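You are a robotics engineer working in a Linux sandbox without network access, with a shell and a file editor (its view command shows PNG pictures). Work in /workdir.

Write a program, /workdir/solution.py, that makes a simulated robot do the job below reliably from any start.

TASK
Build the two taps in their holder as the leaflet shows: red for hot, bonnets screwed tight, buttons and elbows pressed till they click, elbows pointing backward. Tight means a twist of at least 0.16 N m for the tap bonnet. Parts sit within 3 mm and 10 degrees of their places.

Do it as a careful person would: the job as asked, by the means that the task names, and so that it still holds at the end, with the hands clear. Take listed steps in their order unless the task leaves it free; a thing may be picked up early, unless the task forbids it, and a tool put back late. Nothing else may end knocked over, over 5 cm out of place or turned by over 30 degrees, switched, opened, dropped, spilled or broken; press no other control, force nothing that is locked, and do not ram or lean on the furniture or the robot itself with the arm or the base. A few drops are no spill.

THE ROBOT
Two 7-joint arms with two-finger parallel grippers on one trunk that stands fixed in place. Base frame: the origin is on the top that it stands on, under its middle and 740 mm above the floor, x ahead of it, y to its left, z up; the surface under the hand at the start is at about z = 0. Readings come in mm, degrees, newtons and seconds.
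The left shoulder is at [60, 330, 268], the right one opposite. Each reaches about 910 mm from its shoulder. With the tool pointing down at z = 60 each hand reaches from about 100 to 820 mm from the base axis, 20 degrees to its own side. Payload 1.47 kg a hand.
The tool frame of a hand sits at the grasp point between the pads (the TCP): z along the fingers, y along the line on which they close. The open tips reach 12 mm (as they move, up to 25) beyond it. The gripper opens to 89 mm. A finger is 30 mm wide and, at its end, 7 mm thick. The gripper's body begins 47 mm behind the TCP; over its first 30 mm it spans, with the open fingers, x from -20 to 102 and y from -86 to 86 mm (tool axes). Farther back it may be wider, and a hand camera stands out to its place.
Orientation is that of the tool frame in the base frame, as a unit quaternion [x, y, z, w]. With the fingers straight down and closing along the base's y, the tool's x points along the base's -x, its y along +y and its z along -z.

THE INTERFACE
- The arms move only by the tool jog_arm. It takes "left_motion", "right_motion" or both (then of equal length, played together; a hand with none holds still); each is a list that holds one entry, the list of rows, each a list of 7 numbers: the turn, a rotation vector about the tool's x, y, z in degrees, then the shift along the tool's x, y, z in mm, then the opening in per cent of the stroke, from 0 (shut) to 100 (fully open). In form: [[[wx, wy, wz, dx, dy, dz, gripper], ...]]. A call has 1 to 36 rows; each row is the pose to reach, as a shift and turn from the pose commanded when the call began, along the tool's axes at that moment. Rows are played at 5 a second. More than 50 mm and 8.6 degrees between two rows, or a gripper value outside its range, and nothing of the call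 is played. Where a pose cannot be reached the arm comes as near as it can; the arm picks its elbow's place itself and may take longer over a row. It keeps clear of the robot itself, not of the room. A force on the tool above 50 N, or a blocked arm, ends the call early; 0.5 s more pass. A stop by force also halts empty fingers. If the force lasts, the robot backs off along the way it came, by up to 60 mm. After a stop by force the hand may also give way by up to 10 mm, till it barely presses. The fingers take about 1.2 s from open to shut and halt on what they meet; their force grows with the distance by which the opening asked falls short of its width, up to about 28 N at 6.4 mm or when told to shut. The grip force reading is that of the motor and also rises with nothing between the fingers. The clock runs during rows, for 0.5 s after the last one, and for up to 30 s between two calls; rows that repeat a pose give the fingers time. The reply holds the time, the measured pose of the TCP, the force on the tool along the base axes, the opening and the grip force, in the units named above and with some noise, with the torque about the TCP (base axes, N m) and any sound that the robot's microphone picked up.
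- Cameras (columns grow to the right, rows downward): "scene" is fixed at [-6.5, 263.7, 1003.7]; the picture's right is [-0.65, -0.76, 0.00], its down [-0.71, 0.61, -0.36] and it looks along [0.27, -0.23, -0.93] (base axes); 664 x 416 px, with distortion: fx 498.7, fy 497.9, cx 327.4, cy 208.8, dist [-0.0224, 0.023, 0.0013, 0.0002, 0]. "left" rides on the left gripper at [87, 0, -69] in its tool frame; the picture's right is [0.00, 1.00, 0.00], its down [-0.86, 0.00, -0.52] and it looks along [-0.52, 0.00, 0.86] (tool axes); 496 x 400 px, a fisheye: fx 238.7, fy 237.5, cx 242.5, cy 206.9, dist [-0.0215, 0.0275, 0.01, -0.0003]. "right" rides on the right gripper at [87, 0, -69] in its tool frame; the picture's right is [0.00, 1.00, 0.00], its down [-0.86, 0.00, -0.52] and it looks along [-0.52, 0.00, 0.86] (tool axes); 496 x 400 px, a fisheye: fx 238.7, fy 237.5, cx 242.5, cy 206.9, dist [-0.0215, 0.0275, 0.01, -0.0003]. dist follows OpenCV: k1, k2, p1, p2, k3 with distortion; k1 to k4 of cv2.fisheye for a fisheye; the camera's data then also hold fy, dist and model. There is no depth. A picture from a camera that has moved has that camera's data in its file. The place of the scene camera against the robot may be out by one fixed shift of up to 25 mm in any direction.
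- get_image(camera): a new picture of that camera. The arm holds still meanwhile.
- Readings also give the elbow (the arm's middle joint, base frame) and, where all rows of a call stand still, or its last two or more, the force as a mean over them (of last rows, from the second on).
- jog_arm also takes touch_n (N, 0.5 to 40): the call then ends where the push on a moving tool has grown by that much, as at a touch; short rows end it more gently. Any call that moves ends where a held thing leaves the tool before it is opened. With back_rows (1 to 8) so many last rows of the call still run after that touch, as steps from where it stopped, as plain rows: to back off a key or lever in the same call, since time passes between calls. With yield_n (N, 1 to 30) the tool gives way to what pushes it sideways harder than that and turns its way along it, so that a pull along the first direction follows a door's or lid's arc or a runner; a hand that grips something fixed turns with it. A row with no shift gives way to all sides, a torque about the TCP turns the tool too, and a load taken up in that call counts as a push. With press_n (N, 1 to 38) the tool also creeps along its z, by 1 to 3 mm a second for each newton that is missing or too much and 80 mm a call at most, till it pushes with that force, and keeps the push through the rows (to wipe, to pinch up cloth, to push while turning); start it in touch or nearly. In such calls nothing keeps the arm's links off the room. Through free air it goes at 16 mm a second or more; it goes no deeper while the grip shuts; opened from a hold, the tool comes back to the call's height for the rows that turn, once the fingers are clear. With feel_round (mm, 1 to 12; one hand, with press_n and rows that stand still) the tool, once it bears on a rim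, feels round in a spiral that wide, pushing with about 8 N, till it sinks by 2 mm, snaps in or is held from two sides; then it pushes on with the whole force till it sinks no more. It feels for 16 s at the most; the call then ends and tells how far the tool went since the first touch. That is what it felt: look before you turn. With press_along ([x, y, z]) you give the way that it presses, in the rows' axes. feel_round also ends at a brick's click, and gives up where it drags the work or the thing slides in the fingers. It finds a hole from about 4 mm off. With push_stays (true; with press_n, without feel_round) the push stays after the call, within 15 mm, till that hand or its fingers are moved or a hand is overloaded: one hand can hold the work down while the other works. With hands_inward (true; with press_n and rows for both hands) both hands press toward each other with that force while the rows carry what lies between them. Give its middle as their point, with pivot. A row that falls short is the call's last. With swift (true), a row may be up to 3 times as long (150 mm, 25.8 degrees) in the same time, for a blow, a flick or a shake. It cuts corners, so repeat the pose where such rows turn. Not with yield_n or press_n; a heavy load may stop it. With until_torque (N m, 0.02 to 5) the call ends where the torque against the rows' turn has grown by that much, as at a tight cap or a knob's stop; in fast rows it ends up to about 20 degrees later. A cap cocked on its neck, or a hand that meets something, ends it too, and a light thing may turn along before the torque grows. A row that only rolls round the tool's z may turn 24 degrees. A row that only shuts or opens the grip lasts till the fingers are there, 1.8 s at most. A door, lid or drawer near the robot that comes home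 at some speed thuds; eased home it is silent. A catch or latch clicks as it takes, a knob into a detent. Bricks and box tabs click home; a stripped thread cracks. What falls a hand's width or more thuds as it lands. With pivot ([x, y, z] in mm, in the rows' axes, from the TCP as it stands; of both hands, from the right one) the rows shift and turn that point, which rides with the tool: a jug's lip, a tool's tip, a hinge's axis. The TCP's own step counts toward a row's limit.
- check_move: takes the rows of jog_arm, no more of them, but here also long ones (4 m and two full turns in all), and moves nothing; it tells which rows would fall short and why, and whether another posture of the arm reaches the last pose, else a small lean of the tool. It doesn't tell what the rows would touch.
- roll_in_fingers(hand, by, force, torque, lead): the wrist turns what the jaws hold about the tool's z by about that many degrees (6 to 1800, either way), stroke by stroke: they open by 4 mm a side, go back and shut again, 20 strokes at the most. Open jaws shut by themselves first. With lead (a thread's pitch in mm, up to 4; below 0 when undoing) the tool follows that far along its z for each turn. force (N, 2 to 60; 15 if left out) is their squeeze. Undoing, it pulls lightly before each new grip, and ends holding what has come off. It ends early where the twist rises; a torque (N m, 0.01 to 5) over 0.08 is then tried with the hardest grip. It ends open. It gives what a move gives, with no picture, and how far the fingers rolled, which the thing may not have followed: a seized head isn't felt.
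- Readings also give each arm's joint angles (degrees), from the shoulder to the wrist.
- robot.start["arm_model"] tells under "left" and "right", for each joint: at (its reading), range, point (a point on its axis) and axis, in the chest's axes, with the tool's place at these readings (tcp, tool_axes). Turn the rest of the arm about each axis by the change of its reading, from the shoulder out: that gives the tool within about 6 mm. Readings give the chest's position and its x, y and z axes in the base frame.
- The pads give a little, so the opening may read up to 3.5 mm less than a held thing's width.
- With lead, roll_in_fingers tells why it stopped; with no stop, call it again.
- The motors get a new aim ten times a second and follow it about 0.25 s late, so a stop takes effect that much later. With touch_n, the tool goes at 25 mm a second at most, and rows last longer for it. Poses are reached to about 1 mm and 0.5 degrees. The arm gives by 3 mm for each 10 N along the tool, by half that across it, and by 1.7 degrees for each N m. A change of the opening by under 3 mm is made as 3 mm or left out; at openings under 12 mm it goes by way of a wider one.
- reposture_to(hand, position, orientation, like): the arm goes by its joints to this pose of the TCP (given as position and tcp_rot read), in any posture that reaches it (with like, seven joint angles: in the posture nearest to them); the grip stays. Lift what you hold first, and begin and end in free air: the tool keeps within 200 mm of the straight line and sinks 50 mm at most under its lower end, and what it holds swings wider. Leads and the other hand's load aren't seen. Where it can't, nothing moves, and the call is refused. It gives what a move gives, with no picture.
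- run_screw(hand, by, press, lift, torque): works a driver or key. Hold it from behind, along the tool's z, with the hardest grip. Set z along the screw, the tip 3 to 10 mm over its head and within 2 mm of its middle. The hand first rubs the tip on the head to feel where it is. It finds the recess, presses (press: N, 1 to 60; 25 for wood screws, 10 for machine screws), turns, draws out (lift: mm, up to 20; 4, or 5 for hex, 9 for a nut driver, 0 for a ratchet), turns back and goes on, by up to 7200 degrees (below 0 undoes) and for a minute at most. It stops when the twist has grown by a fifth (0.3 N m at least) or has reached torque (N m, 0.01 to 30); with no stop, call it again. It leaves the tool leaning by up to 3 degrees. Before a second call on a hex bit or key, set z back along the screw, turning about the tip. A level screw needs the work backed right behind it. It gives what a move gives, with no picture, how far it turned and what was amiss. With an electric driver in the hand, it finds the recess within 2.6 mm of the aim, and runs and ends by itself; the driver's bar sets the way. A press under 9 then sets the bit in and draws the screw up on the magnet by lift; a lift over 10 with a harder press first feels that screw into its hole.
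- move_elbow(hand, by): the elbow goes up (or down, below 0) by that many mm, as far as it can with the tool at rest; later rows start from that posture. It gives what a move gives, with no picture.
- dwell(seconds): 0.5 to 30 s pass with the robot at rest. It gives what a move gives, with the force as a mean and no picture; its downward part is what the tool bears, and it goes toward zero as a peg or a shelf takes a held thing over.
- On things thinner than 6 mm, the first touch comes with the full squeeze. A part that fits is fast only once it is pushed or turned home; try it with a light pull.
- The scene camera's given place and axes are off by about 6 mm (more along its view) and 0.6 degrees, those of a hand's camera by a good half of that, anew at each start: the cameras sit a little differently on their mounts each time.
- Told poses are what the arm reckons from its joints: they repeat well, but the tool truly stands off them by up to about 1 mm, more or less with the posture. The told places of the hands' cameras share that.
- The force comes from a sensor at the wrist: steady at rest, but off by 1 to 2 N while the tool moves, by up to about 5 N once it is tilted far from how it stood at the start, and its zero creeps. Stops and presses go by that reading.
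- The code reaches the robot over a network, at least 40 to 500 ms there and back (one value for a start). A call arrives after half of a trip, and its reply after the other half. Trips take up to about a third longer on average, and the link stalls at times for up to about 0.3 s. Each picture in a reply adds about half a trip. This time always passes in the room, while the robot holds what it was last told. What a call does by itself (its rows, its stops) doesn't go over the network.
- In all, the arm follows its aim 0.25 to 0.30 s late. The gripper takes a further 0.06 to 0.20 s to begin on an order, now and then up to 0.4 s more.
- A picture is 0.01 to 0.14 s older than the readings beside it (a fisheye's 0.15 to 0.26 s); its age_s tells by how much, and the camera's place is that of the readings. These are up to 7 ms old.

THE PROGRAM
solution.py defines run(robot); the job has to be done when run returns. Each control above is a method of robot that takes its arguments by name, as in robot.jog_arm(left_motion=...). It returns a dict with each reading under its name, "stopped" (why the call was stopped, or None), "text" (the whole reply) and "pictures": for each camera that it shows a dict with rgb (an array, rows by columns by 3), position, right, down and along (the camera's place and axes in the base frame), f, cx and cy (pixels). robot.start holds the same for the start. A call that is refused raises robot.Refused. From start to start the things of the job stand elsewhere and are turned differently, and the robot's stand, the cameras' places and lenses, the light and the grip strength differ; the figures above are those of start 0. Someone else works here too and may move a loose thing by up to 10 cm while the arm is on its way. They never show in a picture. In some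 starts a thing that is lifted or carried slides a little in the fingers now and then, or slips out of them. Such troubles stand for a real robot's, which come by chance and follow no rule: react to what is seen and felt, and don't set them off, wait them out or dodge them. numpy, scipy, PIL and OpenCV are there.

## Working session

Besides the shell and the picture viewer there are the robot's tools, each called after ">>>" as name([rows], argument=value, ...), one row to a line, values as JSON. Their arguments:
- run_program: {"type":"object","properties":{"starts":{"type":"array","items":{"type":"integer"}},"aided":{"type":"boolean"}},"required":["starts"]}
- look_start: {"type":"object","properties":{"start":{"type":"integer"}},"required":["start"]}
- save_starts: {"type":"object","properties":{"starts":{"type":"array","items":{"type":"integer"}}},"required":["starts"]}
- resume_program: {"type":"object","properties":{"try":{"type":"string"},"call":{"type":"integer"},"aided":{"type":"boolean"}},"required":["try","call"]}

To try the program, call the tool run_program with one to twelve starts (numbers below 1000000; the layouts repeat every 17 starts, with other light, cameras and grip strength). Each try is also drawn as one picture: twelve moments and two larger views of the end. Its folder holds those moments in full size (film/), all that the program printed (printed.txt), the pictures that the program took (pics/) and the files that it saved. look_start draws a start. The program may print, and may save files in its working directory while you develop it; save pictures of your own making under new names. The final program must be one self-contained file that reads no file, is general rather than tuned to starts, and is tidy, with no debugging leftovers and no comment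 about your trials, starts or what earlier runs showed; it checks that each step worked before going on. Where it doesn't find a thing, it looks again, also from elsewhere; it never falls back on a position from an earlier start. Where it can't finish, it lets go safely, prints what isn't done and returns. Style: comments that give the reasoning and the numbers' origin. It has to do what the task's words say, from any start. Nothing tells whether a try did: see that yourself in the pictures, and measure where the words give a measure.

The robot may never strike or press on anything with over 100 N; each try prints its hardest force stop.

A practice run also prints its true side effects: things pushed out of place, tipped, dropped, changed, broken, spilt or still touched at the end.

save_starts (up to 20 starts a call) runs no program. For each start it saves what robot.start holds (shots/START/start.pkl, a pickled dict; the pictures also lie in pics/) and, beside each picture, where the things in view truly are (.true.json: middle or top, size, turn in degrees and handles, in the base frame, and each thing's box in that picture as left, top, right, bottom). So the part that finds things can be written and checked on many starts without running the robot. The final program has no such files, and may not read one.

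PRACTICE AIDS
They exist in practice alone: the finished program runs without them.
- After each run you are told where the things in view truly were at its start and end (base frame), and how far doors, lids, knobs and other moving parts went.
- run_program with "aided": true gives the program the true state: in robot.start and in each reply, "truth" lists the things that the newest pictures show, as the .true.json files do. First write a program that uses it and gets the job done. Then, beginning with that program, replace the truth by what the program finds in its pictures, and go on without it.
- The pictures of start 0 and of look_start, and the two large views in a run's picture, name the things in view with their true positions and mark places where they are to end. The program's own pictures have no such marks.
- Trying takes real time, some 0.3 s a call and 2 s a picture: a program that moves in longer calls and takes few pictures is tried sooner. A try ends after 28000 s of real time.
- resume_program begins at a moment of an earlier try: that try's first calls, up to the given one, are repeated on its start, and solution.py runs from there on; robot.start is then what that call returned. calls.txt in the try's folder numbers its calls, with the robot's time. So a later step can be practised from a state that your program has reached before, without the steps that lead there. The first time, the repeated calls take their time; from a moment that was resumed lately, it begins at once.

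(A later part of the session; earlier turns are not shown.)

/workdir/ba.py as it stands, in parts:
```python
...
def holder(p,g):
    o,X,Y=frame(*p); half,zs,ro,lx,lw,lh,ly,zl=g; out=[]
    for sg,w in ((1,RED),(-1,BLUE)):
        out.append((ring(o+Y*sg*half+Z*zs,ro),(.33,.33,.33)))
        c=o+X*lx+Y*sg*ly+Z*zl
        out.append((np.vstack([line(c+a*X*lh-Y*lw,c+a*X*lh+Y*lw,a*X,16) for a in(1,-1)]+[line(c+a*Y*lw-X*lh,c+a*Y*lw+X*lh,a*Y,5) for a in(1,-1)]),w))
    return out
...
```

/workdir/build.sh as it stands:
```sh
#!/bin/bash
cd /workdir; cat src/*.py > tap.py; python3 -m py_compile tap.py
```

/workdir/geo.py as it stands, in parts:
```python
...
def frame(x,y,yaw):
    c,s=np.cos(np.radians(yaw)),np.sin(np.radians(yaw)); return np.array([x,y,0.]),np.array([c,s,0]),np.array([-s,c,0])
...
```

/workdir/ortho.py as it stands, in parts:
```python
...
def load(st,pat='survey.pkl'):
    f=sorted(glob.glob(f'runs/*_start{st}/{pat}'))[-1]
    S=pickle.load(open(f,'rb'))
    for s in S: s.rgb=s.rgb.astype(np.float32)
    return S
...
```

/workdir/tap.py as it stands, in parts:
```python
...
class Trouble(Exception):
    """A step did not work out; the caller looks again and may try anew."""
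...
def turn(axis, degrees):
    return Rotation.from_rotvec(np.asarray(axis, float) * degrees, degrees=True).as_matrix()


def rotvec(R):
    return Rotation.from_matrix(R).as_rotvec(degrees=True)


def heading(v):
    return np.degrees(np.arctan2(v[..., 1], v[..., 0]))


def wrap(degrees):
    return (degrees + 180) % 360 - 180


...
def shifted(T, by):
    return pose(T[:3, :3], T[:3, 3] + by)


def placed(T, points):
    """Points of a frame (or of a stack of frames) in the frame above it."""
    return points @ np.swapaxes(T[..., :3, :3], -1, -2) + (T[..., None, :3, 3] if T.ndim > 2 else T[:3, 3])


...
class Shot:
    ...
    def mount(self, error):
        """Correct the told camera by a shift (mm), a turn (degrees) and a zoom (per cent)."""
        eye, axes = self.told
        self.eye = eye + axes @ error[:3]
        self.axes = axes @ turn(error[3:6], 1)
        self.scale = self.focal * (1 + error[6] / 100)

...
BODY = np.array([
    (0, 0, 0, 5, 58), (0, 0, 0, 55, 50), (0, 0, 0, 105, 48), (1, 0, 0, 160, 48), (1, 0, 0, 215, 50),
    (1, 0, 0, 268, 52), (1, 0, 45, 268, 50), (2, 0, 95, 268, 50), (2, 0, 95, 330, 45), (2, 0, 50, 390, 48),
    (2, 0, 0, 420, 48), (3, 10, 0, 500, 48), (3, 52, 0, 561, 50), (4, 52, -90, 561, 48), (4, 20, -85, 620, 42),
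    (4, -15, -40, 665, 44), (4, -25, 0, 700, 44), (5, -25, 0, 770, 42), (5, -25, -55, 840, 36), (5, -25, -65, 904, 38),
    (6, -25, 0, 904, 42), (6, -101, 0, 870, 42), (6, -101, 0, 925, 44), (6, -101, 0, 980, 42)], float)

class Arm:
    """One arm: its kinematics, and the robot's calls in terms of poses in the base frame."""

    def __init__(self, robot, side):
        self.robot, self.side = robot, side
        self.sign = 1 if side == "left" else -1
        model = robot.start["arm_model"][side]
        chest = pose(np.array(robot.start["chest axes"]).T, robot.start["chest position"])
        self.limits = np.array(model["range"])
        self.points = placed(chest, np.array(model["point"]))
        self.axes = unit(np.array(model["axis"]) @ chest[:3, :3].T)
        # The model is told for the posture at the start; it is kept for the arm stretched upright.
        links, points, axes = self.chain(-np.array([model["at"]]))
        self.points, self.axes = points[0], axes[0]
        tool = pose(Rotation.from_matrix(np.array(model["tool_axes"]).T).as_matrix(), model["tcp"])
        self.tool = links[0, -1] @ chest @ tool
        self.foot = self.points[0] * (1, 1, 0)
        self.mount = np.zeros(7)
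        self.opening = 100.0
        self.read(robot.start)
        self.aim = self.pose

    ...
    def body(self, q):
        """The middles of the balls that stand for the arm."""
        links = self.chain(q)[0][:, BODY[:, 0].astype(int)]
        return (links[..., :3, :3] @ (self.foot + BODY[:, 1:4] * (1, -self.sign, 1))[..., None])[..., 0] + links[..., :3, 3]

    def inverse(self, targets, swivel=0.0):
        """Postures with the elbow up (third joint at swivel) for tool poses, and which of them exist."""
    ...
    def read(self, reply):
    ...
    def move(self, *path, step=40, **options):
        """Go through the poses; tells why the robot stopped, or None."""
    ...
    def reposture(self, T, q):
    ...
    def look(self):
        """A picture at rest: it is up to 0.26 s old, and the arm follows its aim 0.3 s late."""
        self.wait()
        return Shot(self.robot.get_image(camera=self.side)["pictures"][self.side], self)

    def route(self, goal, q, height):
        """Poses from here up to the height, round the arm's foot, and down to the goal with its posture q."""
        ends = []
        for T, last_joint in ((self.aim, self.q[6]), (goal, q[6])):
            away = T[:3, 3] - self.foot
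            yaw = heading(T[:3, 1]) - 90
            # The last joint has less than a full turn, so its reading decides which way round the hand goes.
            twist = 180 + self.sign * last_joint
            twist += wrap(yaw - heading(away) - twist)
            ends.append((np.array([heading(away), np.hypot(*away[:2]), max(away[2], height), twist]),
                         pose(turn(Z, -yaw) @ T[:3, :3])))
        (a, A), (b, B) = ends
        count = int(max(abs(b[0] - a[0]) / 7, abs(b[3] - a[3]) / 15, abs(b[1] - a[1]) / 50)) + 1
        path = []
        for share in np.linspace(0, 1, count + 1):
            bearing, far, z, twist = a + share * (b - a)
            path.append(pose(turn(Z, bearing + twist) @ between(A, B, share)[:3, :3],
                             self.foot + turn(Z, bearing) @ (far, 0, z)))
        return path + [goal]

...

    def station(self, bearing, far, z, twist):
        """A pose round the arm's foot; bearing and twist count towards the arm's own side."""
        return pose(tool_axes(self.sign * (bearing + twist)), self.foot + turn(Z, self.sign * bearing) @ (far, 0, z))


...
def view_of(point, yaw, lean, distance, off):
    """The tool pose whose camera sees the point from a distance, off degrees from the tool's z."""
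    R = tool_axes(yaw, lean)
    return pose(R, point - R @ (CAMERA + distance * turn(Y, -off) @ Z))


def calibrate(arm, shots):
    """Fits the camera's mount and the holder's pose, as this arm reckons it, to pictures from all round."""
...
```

View /workdir/v/a.png

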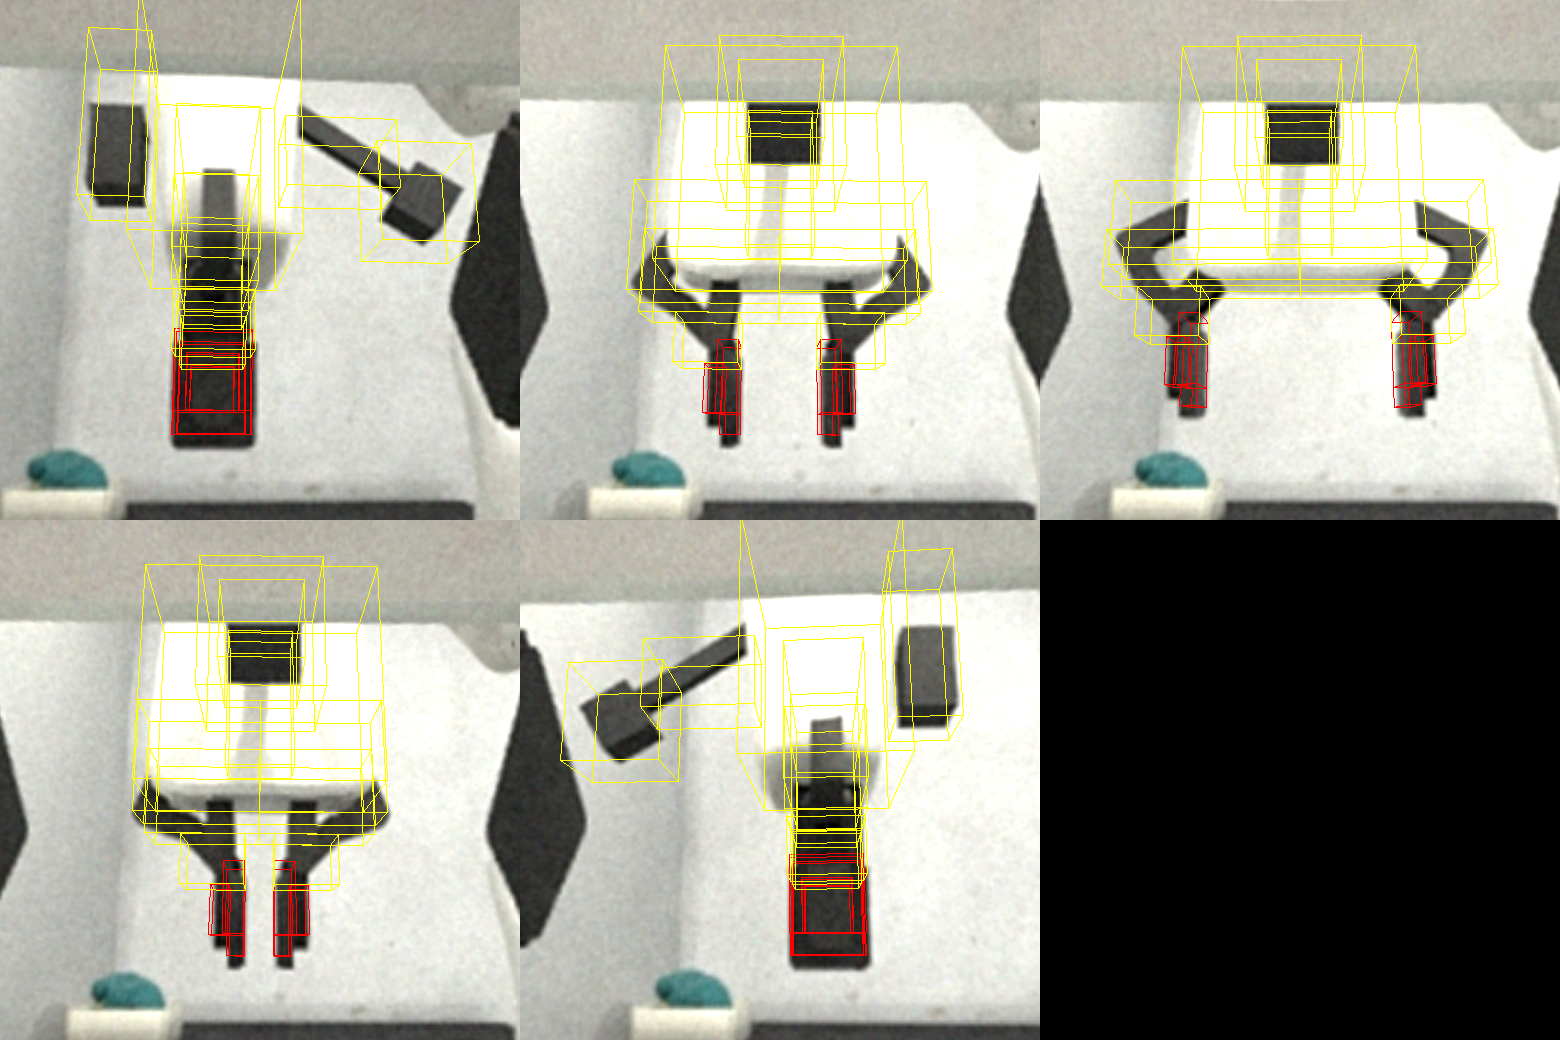

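```bash
cd /workdir; cat > src/25_hand.py <<'EOF'


# ---------------------------------------------------------------- the hand and the room

PAD = 15.0   # half the width of a finger


def box(low, high, step):
    """Points on the faces of a box."""
    axes = [np.linspace(a, b, int(np.ceil(abs(b - a) / step)) + 1) for a, b in zip(low, high)]
    points = np.stack(np.meshgrid(*axes), -1).reshape(-1, 3)
    return points[(np.isclose(points, low) | np.isclose(points, high)).any(1)]


def tube(radius, low, high, step, middle=(0, 0)):
    """Points on the wall and the ends of an upright cylinder."""
    angle = np.linspace(0, 2 * np.pi, int(2 * np.pi * radius / step) + 6, endpoint=False)
    circle = np.c_[np.cos(angle), np.sin(angle), np.zeros(len(angle))]
    rings = [(radius, z) for z in np.linspace(low, high, int((high - low) / step) + 2)]
    rings += [(r, z) for r in np.arange(0, radius, step) for z in (low, high)]
    return np.concatenate([circle * r + (*middle, z) for r, z in rings])


def reach(width):
    """How far the fingertips stand beyond the TCP; they swing on an arc as they open."""
    return float(np.interp(width, (0, 8, 27, 36, 52.7, 70.7, 88.7), (24.4, 25.1, 25.1, 24.5, 22.4, 18.3, 12.4)))


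def finger_boxes(width):
    gap, tip = width / 2, reach(width)
    boxes = np.array([((-PAD, gap, tip - 40), (PAD, gap + 7, tip)), ((-12, gap + 7, tip - 40), (12, gap + 14, tip - 7))])
    return np.r_[boxes, boxes * (1, -1, 1)]


def finger_points(*widths):
    return np.concatenate([box(*corners, 3.5) for width in widths for corners in finger_boxes(width)])


def hand_points(width):
    """The links of the fingers, the gripper's body, the camera with its bracket, and the box opposite."""
    gap, tip = width / 2, reach(width)
    links = np.array([((-15, gap, tip - 50), (15, gap + 28, tip - 32)),
                      ((-15, 40, -75), (15, min(gap + 49, 86), tip - 52))])
    rest = [((-32, -54, -150), (32, 54, -47)), ((32, -12, -120), (76, 12, -80)),
            ((72, -20, -100), (112, 20, -55)), ((-58, -18, -120), (-32, 18, -72))]
    return np.concatenate([box(*corners, 14) for corners in (*links, *(links * (1, -1, 1)), *rest)])


class Room:
    """How high things stand on the bench, by the square millimetre, and the same grown sideways."""

    CORNER, SIZE = np.array([-350, -1250]), np.array([1350, 2500])
    MARGINS = (1, 2, 3, 5, 8, 14, 25)

    def __init__(self, clouds):
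        points, heights = np.concatenate(clouds), np.zeros(self.SIZE, np.float32)
        np.maximum.at(heights, self.cells(points), points[:, 2].astype(np.float32))
        self.grown = {}
        for margin in range(1, self.MARGINS[-1] + 1):
            # Squares and crosses in turn grow a point into an octagon.
            shape = cv2.MORPH_RECT if margin % 2 else cv2.MORPH_CROSS
            heights = cv2.dilate(heights, cv2.getStructuringElement(shape, (3, 3)))
            if margin in self.MARGINS:
                self.grown[margin] = heights

    def cells(self, points):
        return tuple(np.moveaxis(np.clip(np.rint(points[..., :2] - self.CORNER).astype(int), 0, self.SIZE - 1), -1, 0))

    def headroom(self, points, margin):
        """For each set of points, the least height above what stands within the margin of them."""
        return (points[..., 2] - self.grown[margin][self.cells(points)]).min(-1)

    def elbowroom(self, points, above):
        """For each set of points, the widest margin within which they stay that far above everything."""
        cells = self.cells(points)
        return np.max([margin * (points[..., 2] - heights[cells] > above).all(-1) for margin, heights in self.grown.items()], 0)
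EOF
python3 - <<'EOF'
s=open('/workdir/src/30_arm.py').read()
a=s.index("    def route(self"); b=s.index("    def station(self")
s=s[:a]+'''    # -- keeping clear

    def gap(self, poses, q, room):
        """How far the arm, in the postures q with the tool at the poses, keeps from the robot and the room."""
        balls, radii = self.body(q), BODY[:, 4]
        far = BODY[:, 0] >= 5
        mine = np.concatenate([balls[:, far], placed(poses, HAND_BALLS[:, :3])], 1), np.r_[radii[far], HAND_BALLS[:, 3]]
        other = (np.r_[self.other.body(self.other.q[None])[0], placed(self.other.pose, HAND_BALLS[:, :3])][None],
                 np.r_[radii, HAND_BALLS[:, 3]])
        near = BODY[:, 0] <= 2
        gaps = [(np.linalg.norm(a[:, :, None] - b[:, None], axis=3) - ra[:, None] - rb).min((1, 2))
                for (a, ra), (b, rb) in ((mine, (balls[:, near], radii[near])), (mine, other), ((balls, radii), other))]
        # The map is grown by 25 mm, which stands in for the outer half of each ball.
        around = np.array([X, -X, Y, -Y, -1.4 * Z]) * 0.7
        beyond = BODY[:, 0] >= 3
        under = balls[:, beyond, None] + (around - 0.35 * Z) * radii[beyond, None, None]
        return np.min([*gaps, room.headroom(under.reshape(len(q), -1, 3), 25)], 0)

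    def postures(self, poses, room):
        """The best posture for each pose, and a merit for it that is above 0 where it will do."""
        best, merit = np.zeros((len(poses), 7)), np.full(len(poses), -np.inf)
        for swivel in (0, 25, -25, 50, -50):
            # The plain posture with the elbow on top is kept wherever it has room.
            open_ = np.flatnonzero(merit < 0.5)
            if len(open_):
                q, exists = self.inverse(poses[open_], swivel)
                play = np.minimum(q - self.limits[:, 0], self.limits[:, 1] - q).min(1)
                worth = np.minimum((self.gap(poses[open_], q, room) - 12) / 30, (play - 4) / 12).clip(None, 1)
                worth = np.where(exists, worth * (1 - abs(swivel) / 70), -np.inf)
                better = worth > merit[open_]
                best[open_[better]], merit[open_[better]] = q[better], worth[better]
        return best, merit

    def routes(self, start, q_start, goal, q_goal):
        """Level ways from one pose to another: round the arm's foot, straight, or drawn in towards the foot."""
        ends = []
        for T, last_joint in ((start, q_start[6]), (goal, q_goal[6])):
            away = T[:3, 3] - self.foot
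            yaw = heading(T[:3, 1]) - 90
            # The last joint has less than a full turn, so its reading decides which way round the hand goes.
            twist = 180 + self.sign * last_joint
            twist += wrap(yaw - heading(away) - twist)
            ends.append((np.array([heading(away), np.hypot(*away[:2]), twist]), turn(Z, -yaw) @ T[:3, :3]))
        (a, A), (b, B) = ends
        tilt = rotvec(A.T @ B)
        length = np.radians(abs(b[0] - a[0])) * max(a[1], b[1]) + abs(b[1] - a[1])
        for bulge in (0, -0.15, 0.15, -0.35, 0.35):
            count = int(max(length * (1 + 2 * abs(bulge)) / 30, abs(b[0] + b[2] - a[0] - a[2]) / 12, np.linalg.norm(tilt) / 8)) + 2
            share = np.linspace(0, 1, count)[:, None]
            bearing, far, twist = (a + share * (b - a)).T[..., None]
            far = far + bulge * length * np.sin(np.pi * share)
            path = np.tile(np.eye(4), (count, 1, 1))
            path[:, :3, :3] = turn(Z, bearing + twist) @ A @ turn(tilt, share)
            path[:, :3, 3] = self.foot + far * (turn(Z, bearing) @ X)
            yield path, share[:, 0]

    def way(self, goal, q, room, load, start=None):
        """The lowest good way up from the start, across, and to above the goal; None if the joints cannot follow one."""
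        start, q_start = (self.aim, self.q) if start is None else start
        width = self.opening * STROKE / 100 if load is None else self.width
        low = np.r_[box((-PAD, -width / 2 - 14, 0), (PAD, width / 2 + 14, 25), 12), [] if load is None else load].reshape(-1, 3) \\
            if load is not None else box((-PAD, -width / 2 - 14, 0), (PAD, width / 2 + 14, 25), 12)
        points = np.r_[low, hand_points(width)]
        found = []
        for path, share in self.routes(start, q_start, goal, q):
            cloud = placed(path, points)
            # Loose parts may have been moved since they were seen, so their height is cleared everywhere.
            z = np.maximum(12 - room.headroom(cloud, 25), LOOSE_TOP - cloud[..., 2].min(1))
            z = ndimage.maximum_filter1d(np.maximum(z, np.interp(share, (0, 1), (start[2, 3], goal[2, 3])) * (share % 1 == 0)), 3)
            path[:, 2, 3] = np.minimum(np.maximum.accumulate(z), np.maximum.accumulate(z[::-1])[::-1])
            joints, exist = self.inverse(path, np.interp(share, (0, 1), (q_start[2], q[2])))
            smooth = np.abs(np.diff(np.r_[[q_start], joints], axis=0))[1:].max() < 40 and np.abs(joints[0] - q_start).max() < 70
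            if exist.all() and smooth and self.gap(path, joints, room).min() > 10:
                found.append((path[:, 2, 3].max() + 2 * len(path), len(found), path, joints[-1]))
                if path[:, 2, 3].max() < max(start[2, 3], goal[2, 3], 150) + 40:
                    break
        return min(found)[2:] if found else None

    def travel(self, goal, room, load=None):
        """Goes to a pose in free air, from above. load is the points of what is held, in the tool frame."""
        q, merit = self.postures(goal[None], room)
        if merit[0] <= 0:
            raise Trouble(f"the {self.side} arm does not reach {goal[:3, 3].round()}")
        way = self.way(goal, q[0], room, load)
        step = 45 if load is None else 25
        if way is None:
            # High up, over the leaflet and all else, the arm may go by its joints.
            self.move(shifted(self.aim, max(0, 360 - self.aim[2, 3]) * Z), step=step)
            above = shifted(goal, max(0, 360 - goal[2, 3]) * Z)
            self.reposture(above, self.inverse(above[None], q[0, 2])[0][0])
        else:
            path, joints = way
            stop = self.move(*path, step=step)
            if stop and stop != "fell short":
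                raise Trouble(stop)
            # Left to itself the elbow may sink towards the bench, so it is set right while there is room.
            if stop or np.abs(self.q - joints)[[0, 1, 2, 6]].max() > 20:
                self.reposture(path[-1], joints)
        if np.linalg.norm(goal[:3, 3] - self.aim[:3, 3]) > 1.5:
            stop = self.move(goal, step=step)
            if stop:
                raise Trouble(stop)

'''+s[b:]
s=s.replace('''        low = np.r_[box((-PAD, -width / 2 - 14, 0), (PAD, width / 2 + 14, 25), 12), [] if load is None else load].reshape(-1, 3) \\
            if load is not None else box((-PAD, -width / 2 - 14, 0), (PAD, width / 2 + 14, 25), 12)
        points = np.r_[low, hand_points(width)]
''','''        points = np.r_[box((-PAD, -width / 2 - 14, 0), (PAD, width / 2 + 14, 25), 12), hand_points(width)]
        points = points if load is None else np.r_[points, load]
''')
s=s.replace('''

class Arm:''','''
# The same for the hand, in the tool frame: fingers, links, body and camera.
HAND_BALLS = np.array([(0, 0, 5, 25), (0, 35, -50, 35), (0, -35, -50, 35), (0, 22, -105, 42), (0, -22, -105, 42), (90, 0, -78, 28)], float)
STROKE = 88.8       # the fingers' widest opening
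LOOSE_TOP = 64.0    # the block, the tallest of the parts, is 56 mm high


class Arm:''')
s=s.replace("        self.mount = np.zeros(7)\n","        self.mount, self.holder, self.other = np.zeros(7), None, None\n")
open('/workdir/src/30_arm.py','w').write(s)
EOF
cat > src/70_survey.py <<'EOF'


# ---------------------------------------------------------------- looking round

class Cell:
    def __init__(self, robot):
        self.arms = [Arm(robot, side) for side in ("left", "right")]
        for arm, other in (self.arms, self.arms[::-1]):
            arm.other = other
        self.shots = []
        # The post between the arms with its bracket, and the arms' feet with their flanges.
        self.fixed = [tube(50, 598, 600, 2), box((0, -35, 124), (75, 35, 125), 2)]
        self.fixed += [tube(r, z - 1, z, 2, arm.foot[:2]) for arm in self.arms for r, z in ((66, 22), (50, 200))]
        self.room = Room(self.fixed)

    def park(self, arm):
        arm.opening = 0.0
        arm.travel(arm.station(45, 300, 330, 90), self.room)

    def sweep(self, arm, wanted):
        stations = [(bearing, 390, 210, 90) for bearing in range(-52, 53, 13)]
        stations += [(bearing, 270, 210, 270) for bearing in range(91, -72, -18)]
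        for T in (arm.station(*station) for station in stations):
            if wanted(T[1, 3]):
                try:
                    arm.travel(T, self.room)
                    self.shots.append(arm.look())
                except Trouble as trouble:
                    print("skipped station", T[:3, 3].round(), trouble)

    def survey(self):
        for arm in self.arms:
            T = arm.station(45, 300, 330, 90)
            arm.opening = 0.0
            arm.reposture(T, arm.inverse(T[None])[0][0])
        for arm in self.arms:
            self.sweep(arm, lambda y: abs(y) < 400)
            self.park(arm)
        seen = [T for T in map(holder_in, self.shots) if T is not None]
        H = min(seen, key=lambda T: sum(np.linalg.norm(T[:3, 3] - other[:3, 3]) for other in seen))
        self.cal = []
        for arm in self.arms:
            middle, shots = placed(H, np.array([-17, 0, 15.0])), []
            for twist, lean, off in ((35, 0, 8), (35, 0, 30), (110, 20, 25), (110, 0, 8), (180, -20, 10), (180, 0, 30),
                                     (250, 0, 8), (325, 20, 25), (325, 0, 8)):
                try:
                    arm.travel(view_of(middle, heading(middle - arm.foot) + arm.sign * twist, lean, 175, off), self.room)
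                    shots.append(arm.look())
                except Trouble as trouble:
                    print("skipped view", twist, lean, off, trouble)
            print(arm.side, len(shots), round(calibrate(arm, shots), 2), arm.holder[:3, 3].round(1))
            self.cal += shots
            self.sweep(arm, lambda y: abs(y) >= 400 and abs(y - H[1, 3]) < 600)
            self.park(arm)
            for shot in self.shots + self.cal:
                if shot.side == arm.side:
                    shot.mount(arm.mount)
EOF
./build.sh; cat > solution.py <<'EOF'
import sys,pickle,time
sys.path.insert(0,'/workdir')
from tap import *
def run(robot):
    C=Cell(robot); t=time.process_time()
    C.survey()
    for s in C.shots+C.cal: s.rgb=s.rgb.astype(np.uint8); s.hsv=None; s.found={}
    pickle.dump(C.shots,open('survey.pkl','wb')); pickle.dump(C.cal,open('cal.pkl','wb')); pickle.dump({A.side:(A.mount,A.holder) for A in C.arms},open('arms.pkl','wb'))
    print('cpu',time.process_time()-t)
EOF
python3 - <<'EOF'
from tap import *
import pickle,types,time
d=pickle.load(open('shots/15/start.pkl','rb'))
t=time.time(); C=Cell(types.SimpleNamespace(start=d)); print(time.time()-t)
for A in C.arms:
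    T=A.station(45,300,330,90); A.q=A.inverse(T[None])[0][0]; A.pose=A.aim=T
A=C.arms[0]; t=time.time()
st=[(bearing, 390, 210, 90) for bearing in range(-52, 53, 13)]+[(bearing, 270, 210, 270) for bearing in range(91, -72, -18)]
for s in st:
    T=A.station(*s); q,m=A.postures(T[None],C.room); w=A.way(T,q[0],C.room,None)
    print(s,m.round(2),q[0].round(),None if w is None else (len(w[0]),w[0][:,2,3].max())); A.aim=A.pose=T; A.q=q[0]
print(time.time()-t)
EOF
```

```text
0.16538500785827637
(-52, 390, 210, 90) [1.] [ 52. -14.   0. 135.  -0.  59. -90.] (27, np.float64(330.0))
(-39, 390, 210, 90) [1.] [ 39. -14.   0. 135.  -0.  59. -90.] (4, np.float64(210.0))
(-26, 390, 210, 90) [1.] [ 26. -14.   0. 135.  -0.  59. -90.] (4, np.float64(210.0))
(-13, 390, 210, 90) [1.] [ 13. -14.   0. 135.  -0.  59. -90.] (4, np.float64(210.0))
(0, 390, 210, 90) [1.] [  0. -14.   0. 135.  -0.  59. -90.] (4, np.float64(210.0))
(13, 390, 210, 90) [1.] [-13. -14.   0. 135.  -0.  59. -90.] (4, np.float64(210.0))
(26, 390, 210, 90) [1.] [-26. -14.   0. 135.  -0.  59. -90.] (4, np.float64(210.0))
(39, 390, 210, 90) [1.] [-39. -14.   0. 135.  -0.  59. -90.] (4, np.float64(210.0))
(52, 390, 210, 90) [1.] [-52. -14.   0. 135.  -0.  59. -90.] (4, np.float64(210.0))
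(91, 270, 210, 270) [1.] [-91. -41.   0. 154.  -0.  66.  90.] (20, np.float64(210.0))
(73, 270, 210, 270) [1.] [-73. -41.   0. 154.  -0.  66.  90.] (4, np.float64(210.0))
(55, 270, 210, 270) [1.] [-55. -41.   0. 154.  -0.  66.  90.] (4, np.float64(210.0))
(37, 270, 210, 270) [1.] [-37. -41.   0. 154.  -0.  66.  90.] (4, np.float64(210.0))
(19, 270, 210, 270) [1.] [-19. -41.   0. 154.  -0.  66.  90.] (4, np.float64(210.0))
(1, 270, 210, 270) [1.] [ -1. -41.   0. 154.  -0.  66.  90.] (4, np.float64(210.0))
(-17, 270, 210, 270) [1.] [ 17. -41.   0. 154.  -0.  66.  90.] (4, np.float64(210.0))
(-35, 270, 210, 270) [1.] [ 35. -41.   0. 154.  -0.  66.  90.] (4, np.float64(210.0))
(-53, 270, 210, 270) [1.] [ 53. -41.   0. 154.  -0.  66.  90.] (4, np.float64(210.0))
(-71, 270, 210, 270) [1.] [ 71. -41.   0. 154.  -0.  66.  90.] (4, np.float64(210.0))
0.09716987609863281
```

>>> run_program(starts=[102,103,104,105,106,107,108,109,110])

```text
start 102: the program ran to its end; ended at 296 s after 186 calls; force stops 0; side effects: none; picture: runs/025_start102/film.png
truly, at the start (base frame, mm): tap block middle [203.0, -344.0, 28.0], turned 94.0 degrees; valve seal middle [216.0, 341.0, 12.0], turned 96.0 degrees; red plunger middle [99.0, 248.0, 6.0], turned -95.0 degrees; spring middle [286.0, 367.0, 13.0], turned 94.0 degrees; brass washer middle [275.0, 285.0, 16.0], turned -90.0 degrees; valve seal middle [275.0, -133.0, 6.0], turned 34.0 degrees; blue plunger middle [318.0, 146.0, 23.0], turned 180.0 degrees; spring middle [257.0, 195.0, 13.0], turned 178.0 degrees; brass washer middle [275.0, 225.0, 16.0], turned -90.0 degrees; tap bonnet middle [311.0, -78.0, 12.0], turned -127.0 degrees; red push button middle [171.0, 428.0, 7.0], turned -128.0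 degrees; red hose elbow middle [29.0, -223.0, 8.0], turned 50.0 degrees; tap bonnet middle [306.0, 97.0, 12.0], turned -52.0 degrees; blue push button middle [94.0, 98.0, 7.0], turned -105.0 degrees; blue hose elbow middle [409.0, -289.0, 8.0], turned 11.0 degrees; tap leaflet middle [511.0, 26.0, 133.0], turned -87.0 degrees
truly, at the end (base frame, mm): tap block middle [203.0, -344.0, 28.0], turned 94.0 degrees; valve seal middle [216.0, 341.0, 12.0], turned 96.0 degrees; red plunger middle [99.0, 248.0, 6.0], turned -95.0 degrees; spring middle [286.0, 367.0, 13.0], turned 94.0 degrees; brass washer middle [275.0, 285.0, 16.0], turned -90.0 degrees; valve seal middle [275.0, -133.0, 6.0], turned 34.0 degrees; blue plunger middle [318.0, 146.0, 23.0], turned 180.0 degrees; spring middle [257.0, 195.0, 13.0], turned 178.0 degrees; brass washer middle [275.0, 225.0, 16.0], turned -90.0 degrees; tap bonnet middle [311.0, -78.0, 12.0], turned -127.0 degrees; red push button middle [171.0, 428.0, 7.0], turned -128.0 degrees; red hose elbow middle [29.0, -223.0, 8.0], turned 50.0 degrees; tap bonnet middle [306.0, 97.0, 12.0], turned -52.0 degrees; blue push button middle [94.0, 98.0, 7.0], turned -105.0 degrees; blue hose elbow middle [409.0, -289.0, 8.0], turned 11.0 degrees; filter housing middle [263.0, 492.0, 58.0], turned -90.0 degrees
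left 9 1.0 [198.5  29.3   0.2]
skipped view 325 20 25 the right arm does not reach [170.  72.  95.]
right 8 0.99 [198.1  30.3  -0.3]
cpu 1.893697037

start 103: the program ran to its end; ended at 284 s after 183 calls; force stops 0; side effects: filter housing1 tipped; filter housing1 was pushed out of place; picture: runs/025_start103/film.png
truly, at the start (base frame, mm): tap block middle [242.0, -196.0, 28.0], turned 63.0 degrees; valve seal middle [491.0, 382.0, 6.0], turned 63.0 degrees; red plunger middle [556.0, 248.0, 23.0], turned 177.0 degrees; spring middle [424.0, 110.0, 7.0], turned 156.0 degrees; brass washer middle [358.0, 284.0, 16.0], turned -90.0 degrees; valve seal middle [302.0, 411.0, 6.0], turned -68.0 degrees; blue plunger middle [439.0, 211.0, 29.0], turned -27.0 degrees; spring middle [404.0, 38.0, 7.0], turned -146.0 degrees; brass washer middle [358.0, 224.0, 16.0], turned -90.0 degrees; tap bonnet middle [220.0, -63.0, 12.0], turned -132.0 degrees; red push button middle [433.0, -64.0, 7.0], turned 37.0 degrees; red hose elbow middle [419.0, -207.0, 8.0], turned -111.0 degrees; tap bonnet middle [351.0, -253.0, 12.0], turned 124.0 degrees; blue push button middle [447.0, 379.0, 11.0], turned 120.0 degrees; blue hose elbow middle [211.0, -305.0, 8.0], turned 41.0 degrees; parts board middle [331.0, 284.0, 7.0], turned -90.0 degrees
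truly, at the end (base frame, mm): tap block middle [242.0, -196.0, 28.0], turned 63.0 degrees; valve seal middle [491.0, 382.0, 6.0], turned 63.0 degrees; red plunger middle [556.0, 248.0, 23.0], turned 177.0 degrees; spring middle [424.0, 110.0, 7.0], turned 156.0 degrees; brass washer middle [358.0, 284.0, 16.0], turned -90.0 degrees; valve seal middle [302.0, 411.0, 6.0], turned -68.0 degrees; blue plunger middle [439.0, 210.0, 29.0], turned -27.0 degrees; spring middle [404.0, 38.0, 7.0], turned -146.0 degrees; brass washer middle [358.0, 224.0, 16.0], turned -90.0 degrees; tap bonnet middle [220.0, -63.0, 12.0], turned -132.0 degrees; red push button middle [433.0, -64.0, 7.0], turned 37.0 degrees; red hose elbow middle [419.0, -207.0, 8.0], turned -111.0 degrees; tap bonnet middle [351.0, -253.0, 12.0], turned 124.0 degrees; blue push button middle [267.0, 391.0, 7.0], turned 90.0 degrees; blue hose elbow middle [211.0, -305.0, 8.0], turned 41.0 degrees; filter housing middle [268.0, 492.0, 58.0], turned -90.0 degrees
left 9 0.96 [ 2.985e+02  3.060e+01 -1.000e-01]
right 9 0.97 [ 2.979e+02  2.900e+01 -2.000e-01]
cpu 1.926303534

start 104: the program ran to its end; ended at 282 s after 182 calls; force stops 0; side effects: filter housing1 tipped; filter housing1 was pushed out of place; picture: runs/025_start104/film.png
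truly, at the start (base frame, mm): tap block middle [176.0, -136.0, 28.0], turned 108.0 degrees; valve seal middle [202.0, 184.0, 6.0], turned -103.0 degrees; red plunger middle [89.0, 232.0, 23.0], turned -114.0 degrees; spring middle [321.0, 321.0, 13.0], turned 69.0 degrees; brass washer middle [375.0, 285.0, 16.0], turned -90.0 degrees; valve seal middle [416.0, 212.0, 12.0], turned -103.0 degrees; blue plunger middle [132.0, 92.0, 23.0], turned -48.0 degrees; spring middle [301.0, 395.0, 6.0], turned 6.0 degrees; brass washer middle [375.0, 225.0, 16.0], turned -90.0 degrees; tap bonnet middle [397.0, -197.0, 12.0], turned 127.0 degrees; red push button middle [510.0, 262.0, 7.0], turned -34.0 degrees; red hose elbow middle [316.0, -160.0, 8.0], turned 163.0 degrees; tap bonnet middle [246.0, -324.0, 12.0], turned -154.0 degrees; blue push button middle [363.0, 418.0, 7.0], turned 170.0 degrees; blue hose elbow middle [413.0, -14.0, 8.0], turned 44.0 degrees; tap leaflet middle [614.0, -28.0, 133.0], turned -88.0 degrees
truly, at the end (base frame, mm): tap block middle [176.0, -136.0, 28.0], turned 108.0 degrees; valve seal middle [202.0, 184.0, 6.0], turned -103.0 degrees; red plunger middle [89.0, 232.0, 23.0], turned -114.0 degrees; spring middle [321.0, 321.0, 13.0], turned 69.0 degrees; brass washer middle [375.0, 285.0, 16.0], turned -90.0 degrees; valve seal middle [416.0, 212.0, 12.0], turned -103.0 degrees; blue plunger middle [132.0, 92.0, 23.0], turned -48.0 degrees; spring middle [301.0, 395.0, 6.0], turned 6.0 degrees; brass washer middle [375.0, 225.0, 16.0], turned -90.0 degrees; tap bonnet middle [397.0, -197.0, 12.0], turned 127.0 degrees; red push button middle [510.0, 262.0, 7.0], turned -34.0 degrees; red hose elbow middle [316.0, -160.0,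 8.0], turned 163.0 degrees; tap bonnet middle [246.0, -324.0, 12.0], turned -154.0 degrees; blue push button middle [363.0, 418.0, 7.0], turned 170.0 degrees; blue hose elbow middle [413.0, -14.0, 8.0], turned 44.0 degrees; filter housing middle [268.0, 492.0, 58.0], turned -90.0 degrees
left 9 0.97 [ 2.986e+02  3.030e+01 -1.000e-01]
right 9 0.97 [298.   29.9   0. ]
cpu 1.9206409989999997

start 105: the program ran to its end; ended at 341 s after 183 calls; force stops 0; side effects: filter housing1 tipped; filter housing1 was pushed out of place; picture: runs/025_start105/film.png
truly, at the start (base frame, mm): tap block middle [201.0, -121.0, 28.0], turned 179.0 degrees; valve seal middle [161.0, 312.0, 6.0], turned 104.0 degrees; red plunger middle [431.0, 327.0, 29.0], turned -31.0 degrees; spring middle [256.0, 279.0, 13.0], turned -71.0 degrees; brass washer middle [375.0, 285.0, 16.0], turned -90.0 degrees; valve seal middle [427.0, 47.0, 6.0], turned -100.0 degrees; blue plunger middle [145.0, 86.0, 23.0], turned 102.0 degrees; spring middle [354.0, -100.0, 7.0], turned -178.0 degrees; brass washer middle [375.0, 225.0, 16.0], turned -90.0 degrees; tap bonnet middle [363.0, -170.0, 12.0], turned 49.0 degrees; red push button middle [369.0, 179.0, 10.0], turned 44.0 degrees; red hose elbow middle [471.0, -276.0, 8.0], turned -119.0 degrees; tap bonnet middle [536.0, -218.0, 12.0], turned 5.0 degrees; blue push button middle [483.0, 301.0, 7.0], turned 72.0 degrees; blue hose elbow middle [401.0, -349.0, 8.0], turned -137.0 degrees; tap leaflet middle [603.0, 38.0, 133.0], turned -85.0 degrees
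truly, at the end (base frame, mm): tap block middle [201.0, -121.0, 28.0], turned 179.0 degrees; valve seal middle [161.0, 312.0, 6.0], turned 104.0 degrees; red plunger middle [431.0, 327.0, 29.0], turned -31.0 degrees; spring middle [256.0, 279.0, 13.0], turned -71.0 degrees; brass washer middle [375.0, 285.0, 16.0], turned -90.0 degrees; valve seal middle [427.0, 47.0, 6.0], turned -100.0 degrees; blue plunger middle [145.0, 86.0, 23.0], turned 102.0 degrees; spring middle [354.0, -100.0, 7.0], turned -178.0 degrees; brass washer middle [375.0, 225.0, 16.0], turned -90.0 degrees; tap bonnet middle [363.0, -170.0, 12.0], turned 49.0 degrees; red push button middle [369.0, 179.0, 10.0], turned 44.0 degrees; red hose elbow middle [471.0, -276.0, 8.0], turned -119.0 degrees; tap bonnet middle [536.0, -218.0, 12.0], turned 5.0 degrees; blue push button middle [483.0, 301.0, 7.0], turned 72.0 degrees; blue hose elbow middle [401.0, -349.0, 8.0], turned -137.0 degrees; filter housing middle [268.0, 492.0, 58.0], turned -90.0 degrees
left 9 0.98 [ 2.972e+02  2.970e+01 -1.000e-01]
right 9 0.96 [2.978e+02 2.990e+01 2.000e-01]
cpu 1.9208819439999998

start 106: the program ran to its end; ended at 281 s after 181 calls; force stops 1, the hardest at 50 N; side effects: none; picture: runs/025_start106/film.png
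truly, at the start (base frame, mm): tap block middle [195.0, -229.0, 28.0], turned 56.0 degrees; red plunger middle [570.0, 296.0, 23.0], turned 97.0 degrees; spring middle [491.0, 295.0, 7.0], turned 32.0 degrees; brass washer middle [311.0, 324.0, 16.0], turned -84.0 degrees; valve seal middle [131.0, 92.0, 6.0], turned -120.0 degrees; blue plunger middle [403.0, 169.0, 23.0], turned -147.0 degrees; spring middle [287.0, 457.0, 7.0], turned 65.0 degrees; brass washer middle [317.0, 265.0, 16.0], turned -84.0 degrees; tap bonnet middle [76.0, 65.0, 12.0], turned 64.0 degrees; red push button middle [73.0, 190.0, 7.0], turned -140.0 degrees; red hose elbow middle [389.0, 35.0, 8.0], turned -121.0 degrees; tap bonnet middle [283.0, -23.0, 12.0], turned -29.0 degrees; blue push button middle [226.0, 268.0, 13.0], turned 29.0 degrees; blue hose elbow middle [120.0, -14.0, 8.0], turned -164.0 degrees; tap leaflet middle [558.0, 28.0, 133.0], turned -93.0 degrees; filter housing middle [408.0, 542.0, 58.0], turned -90.0 degrees
truly, at the end (base frame, mm): tap block middle [195.0, -229.0, 28.0], turned 56.0 degrees; valve seal middle [62.0, 430.0, 6.0], turned -59.0 degrees; red plunger middle [570.0, 296.0, 23.0], turned 97.0 degrees; spring middle [491.0, 295.0, 7.0], turned 32.0 degrees; brass washer middle [311.0, 324.0, 16.0], turned -84.0 degrees; valve seal middle [131.0, 92.0, 6.0], turned -120.0 degrees; blue plunger middle [403.0, 169.0, 23.0], turned -147.0 degrees; spring middle [287.0, 457.0, 7.0], turned 65.0 degrees; brass washer middle [317.0, 265.0, 16.0], turned -84.0 degrees; tap bonnet middle [76.0, 65.0, 12.0], turned 64.0 degrees; red push button middle [73.0, 190.0, 7.0], turned -140.0 degrees; red hose elbow middle [389.0, 35.0, 8.0], turned -121.0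 degrees; tap bonnet middle [283.0, -23.0, 12.0], turned -29.0 degrees; blue push button middle [226.0, 268.0, 13.0], turned 29.0 degrees; blue hose elbow middle [120.0, -14.0, 8.0], turned -164.0 degrees; filter housing middle [313.0, 542.0, 58.0], turned -90.0 degrees
skipped view 35 0 8 stopped in row 9 (left hand): the force on the tool passed its limit at 50 N (the readings are from after the stop); the commanded pose is now the measured one
left 8 0.95 [2.479e+02 8.090e+01 1.000e-01]
right 9 0.98 [ 2.477e+02  8.030e+01 -2.000e-01]
cpu 1.830310117

start 107: the program ran to its end; ended at 306 s after 183 calls; force stops 0; side effects: filter housing1 tipped; filter housing1 was pushed out of place; picture: runs/025_start107/film.png
truly, at the start (base frame, mm): tap block middle [402.0, -325.0, 28.0], turned 75.0 degrees; valve seal middle [426.0, 136.0, 6.0], turned -66.0 degrees; red plunger middle [212.0, 79.0, 23.0], turned 58.0 degrees; spring middle [441.0, 219.0, 13.0], turned -130.0 degrees; brass washer middle [375.0, 285.0, 16.0], turned -90.0 degrees; valve seal middle [215.0, 2.0, 6.0], turned 161.0 degrees; blue plunger middle [486.0, 406.0, 23.0], turned 3.0 degrees; spring middle [404.0, 422.0, 7.0], turned -3.0 degrees; brass washer middle [375.0, 225.0, 16.0], turned -90.0 degrees; tap bonnet middle [150.0, 37.0, 12.0], turned -44.0 degrees; red push button middle [288.0, 172.0, 7.0], turned -68.0 degrees; red hose elbow middle [119.0, -163.0, 8.0], turned 84.0 degrees; tap bonnet middle [289.0, -191.0, 12.0], turned 138.0 degrees; blue push button middle [164.0, 277.0, 7.0], turned 107.0 degrees; blue hose elbow middle [404.0, -30.0, 8.0], turned 149.0 degrees; parts board middle [348.0, 285.0, 7.0], turned -90.0 degrees
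truly, at the end (base frame, mm): tap block middle [402.0, -325.0, 28.0], turned 75.0 degrees; valve seal middle [426.0, 136.0, 6.0], turned -66.0 degrees; red plunger middle [212.0, 79.0, 23.0], turned 58.0 degrees; spring middle [441.0, 219.0, 13.0], turned -130.0 degrees; brass washer middle [375.0, 285.0, 16.0], turned -90.0 degrees; valve seal middle [215.0, 2.0, 6.0], turned 161.0 degrees; blue plunger middle [486.0, 406.0, 23.0], turned 3.0 degrees; spring middle [231.0, 421.0, 6.0], turned -171.0 degrees; brass washer middle [375.0, 225.0, 16.0], turned -90.0 degrees; tap bonnet middle [150.0, 37.0, 12.0], turned -44.0 degrees; red push button middle [288.0, 172.0, 7.0], turned -68.0 degrees; red hose elbow middle [119.0, -163.0, 8.0], turned 84.0 degrees; tap bonnet middle [289.0, -191.0, 12.0], turned 138.0 degrees; blue push button middle [164.0, 277.0, 7.0], turned 107.0 degrees; blue hose elbow middle [404.0, -30.0, 8.0], turned 149.0 degrees; filter housing middle [268.0, 492.0, 58.0], turned -90.0 degrees
left 9 0.97 [298.3  30.    0. ]
right 9 0.97 [297.9  30.1  -0.3]
cpu 1.852516585

start 108: the program ran to its end; ended at 277 s after 182 calls; force stops 0; side effects: filter housing2 tipped; filter housing2 was pushed out of place; picture: runs/025_start108/film.png
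truly, at the start (base frame, mm): tap block middle [240.0, -308.0, 28.0], turned -150.0 degrees; valve seal middle [128.0, 168.0, 6.0], turned 108.0 degrees; red plunger middle [492.0, 304.0, 23.0], turned -44.0 degrees; spring middle [122.0, 134.0, 7.0], turned 103.0 degrees; brass washer middle [396.0, 176.0, 16.0], turned -89.0 degrees; valve seal middle [460.0, -113.0, 6.0], turned 103.0 degrees; blue plunger middle [242.0, 50.0, 23.0], turned -103.0 degrees; spring middle [109.0, 88.0, 7.0], turned 108.0 degrees; brass washer middle [397.0, 116.0, 16.0], turned -89.0 degrees; tap bonnet middle [289.0, -484.0, 12.0], turned -31.0 degrees; red push button middle [356.0, 87.0, 13.0], turned -12.0 degrees; red hose elbow middle [462.0, -226.0, 8.0], turned -92.0 degrees; tap bonnet middle [186.0, -67.0, 12.0], turned 74.0 degrees; blue push button middle [447.0, -21.0, 7.0], turned 90.0 degrees; blue hose elbow middle [362.0, -181.0, 8.0], turned -69.0 degrees; tap leaflet middle [620.0, -127.0, 133.0], turned -89.0 degrees
truly, at the end (base frame, mm): tap block middle [240.0, -308.0, 28.0], turned -150.0 degrees; valve seal middle [128.0, 168.0, 6.0], turned 108.0 degrees; red plunger middle [492.0, 304.0, 23.0], turned -44.0 degrees; spring middle [122.0, 134.0, 7.0], turned 103.0 degrees; brass washer middle [396.0, 176.0, 16.0], turned -89.0 degrees; valve seal middle [460.0, -113.0, 6.0], turned 103.0 degrees; blue plunger middle [242.0, 50.0, 23.0], turned -103.0 degrees; spring middle [109.0, 88.0, 7.0], turned 108.0 degrees; brass washer middle [397.0, 116.0, 16.0], turned -89.0 degrees; tap bonnet middle [289.0, -484.0, 12.0], turned -31.0 degrees; red push button middle [356.0, 87.0, 13.0], turned -12.0 degrees; red hose elbow middle [462.0, -226.0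, 8.0], turned -92.0 degrees; tap bonnet middle [186.0, -67.0, 12.0], turned 74.0 degrees; blue push button middle [447.0, -21.0, 7.0], turned 90.0 degrees; blue hose elbow middle [362.0, -181.0, 8.0], turned -69.0 degrees; white cartridge middle [258.0, 482.0, 35.0], turned -90.0 degrees
left 9 0.97 [297.  -69.8  -0.5]
right 9 0.97 [ 2.979e+02 -7.020e+01 -2.000e-01]
cpu 1.899134284

start 109: the program ran to its end; ended at 365 s after 183 calls; force stops 0; side effects: filter housing1 tipped; filter housing1 was pushed out of place; picture: runs/025_start109/film.png
truly, at the start (base frame, mm): tap block middle [386.0, -120.0, 28.0], turned -104.0 degrees; valve seal middle [438.0, 118.0, 6.0], turned -48.0 degrees; red plunger middle [506.0, 374.0, 23.0], turned 96.0 degrees; spring middle [193.0, 235.0, 7.0], turned -64.0 degrees; brass washer middle [375.0, 285.0, 16.0], turned -90.0 degrees; valve seal middle [284.0, -109.0, 6.0], turned -34.0 degrees; blue plunger middle [345.0, 415.0, 23.0], turned -144.0 degrees; spring middle [220.0, 102.0, 7.0], turned -17.0 degrees; brass washer middle [375.0, 225.0, 16.0], turned -90.0 degrees; tap bonnet middle [577.0, -318.0, 12.0], turned 111.0 degrees; red push button middle [179.0, 174.0, 7.0], turned 165.0 degrees; red hose elbow middle [289.0, -210.0, 8.0], turned -2.0 degrees; tap bonnet middle [312.0, -403.0, 12.0], turned 176.0 degrees; blue push button middle [249.0, 358.0, 13.0], turned -166.0 degrees; blue hose elbow middle [462.0, -352.0, 8.0], turned 86.0 degrees; tap leaflet middle [601.0, -30.0, 133.0], turned -96.0 degrees
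truly, at the end (base frame, mm): tap block middle [386.0, -120.0, 28.0], turned -104.0 degrees; valve seal middle [438.0, 118.0, 6.0], turned -48.0 degrees; red plunger middle [506.0, 374.0, 23.0], turned 96.0 degrees; spring middle [193.0, 235.0, 7.0], turned -64.0 degrees; brass washer middle [375.0, 285.0, 16.0], turned -90.0 degrees; valve seal middle [284.0, -109.0, 6.0], turned -34.0 degrees; blue plunger middle [345.0, 415.0, 23.0], turned -144.0 degrees; spring middle [220.0, 102.0, 7.0], turned -17.0 degrees; brass washer middle [375.0, 225.0, 16.0], turned -90.0 degrees; tap bonnet middle [577.0, -318.0, 12.0], turned 111.0 degrees; red push button middle [179.0, 174.0, 7.0], turned 165.0 degrees; red hose elbow middle [289.0, -210.0, 8.0], turned -2.0 degrees; tap bonnet middle [312.0, -403.0, 12.0], turned 176.0 degrees; blue push button middle [249.0, 358.0, 13.0], turned -166.0 degrees; blue hose elbow middle [462.0, -352.0, 8.0], turned 86.0 degrees; filter housing middle [268.0, 492.0, 58.0], turned -90.0 degrees
left 9 0.96 [297.5  31.3   0.3]
right 9 0.97 [297.4  30.1  -0.5]
cpu 1.9213138930000002

start 110: the program ran to its end; ended at 275 s after 183 calls; force stops 0; side effects: filter housing1 tipped; filter housing1 was pushed out of place; picture: runs/025_start110/film.png
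truly, at the start (base frame, mm): tap block middle [342.0, -110.0, 28.0], turned -165.0 degrees; valve seal middle [430.0, 26.0, 6.0], turned -160.0 degrees; red plunger middle [405.0, 428.0, 23.0], turned -152.0 degrees; spring middle [317.0, 207.0, 13.0], turned 58.0 degrees; brass washer middle [366.0, 278.0, 16.0], turned -92.0 degrees; valve seal middle [437.0, 291.0, 12.0], turned -66.0 degrees; blue plunger middle [197.0, 160.0, 23.0], turned 70.0 degrees; spring middle [337.0, 340.0, 13.0], turned -135.0 degrees; brass washer middle [365.0, 218.0, 16.0], turned -92.0 degrees; tap bonnet middle [249.0, -256.0, 12.0], turned 121.0 degrees; red push button middle [467.0, 95.0, 7.0], turned -20.0 degrees; red hose elbow middle [506.0, -258.0, 8.0], turned 70.0 degrees; tap bonnet middle [428.0, -238.0, 12.0], turned -103.0 degrees; blue push button middle [295.0, 388.0, 7.0], turned -90.0 degrees; blue hose elbow middle [338.0, -267.0, 8.0], turned -79.0 degrees; tap leaflet middle [613.0, 27.0, 133.0], turned -87.0 degrees
truly, at the end (base frame, mm): tap block middle [342.0, -110.0, 28.0], turned -165.0 degrees; valve seal middle [430.0, 26.0, 6.0], turned -160.0 degrees; red plunger middle [395.0, 423.0, 6.0], turned 46.0 degrees; spring middle [317.0, 207.0, 13.0], turned 58.0 degrees; brass washer middle [366.0, 278.0, 16.0], turned -92.0 degrees; valve seal middle [437.0, 291.0, 12.0], turned -66.0 degrees; blue plunger middle [197.0, 160.0, 23.0], turned 70.0 degrees; spring middle [337.0, 340.0, 13.0], turned -135.0 degrees; brass washer middle [365.0, 218.0, 16.0], turned -92.0 degrees; tap bonnet middle [249.0, -256.0, 12.0], turned 121.0 degrees; red push button middle [467.0, 95.0, 7.0], turned -20.0 degrees; red hose elbow middle [506.0, -258.0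, 8.0], turned 70.0 degrees; tap bonnet middle [428.0, -238.0, 12.0], turned -103.0 degrees; blue push button middle [295.0, 388.0, 7.0], turned -90.0 degrees; blue hose elbow middle [338.0, -267.0, 8.0], turned -79.0 degrees; filter housing middle [268.0, 492.0, 58.0], turned -90.0 degrees
left 9 0.96 [298.1  30.1   0.3]
right 9 0.98 [ 2.981e+02  2.990e+01 -1.000e-01]
cpu 1.921082425
```

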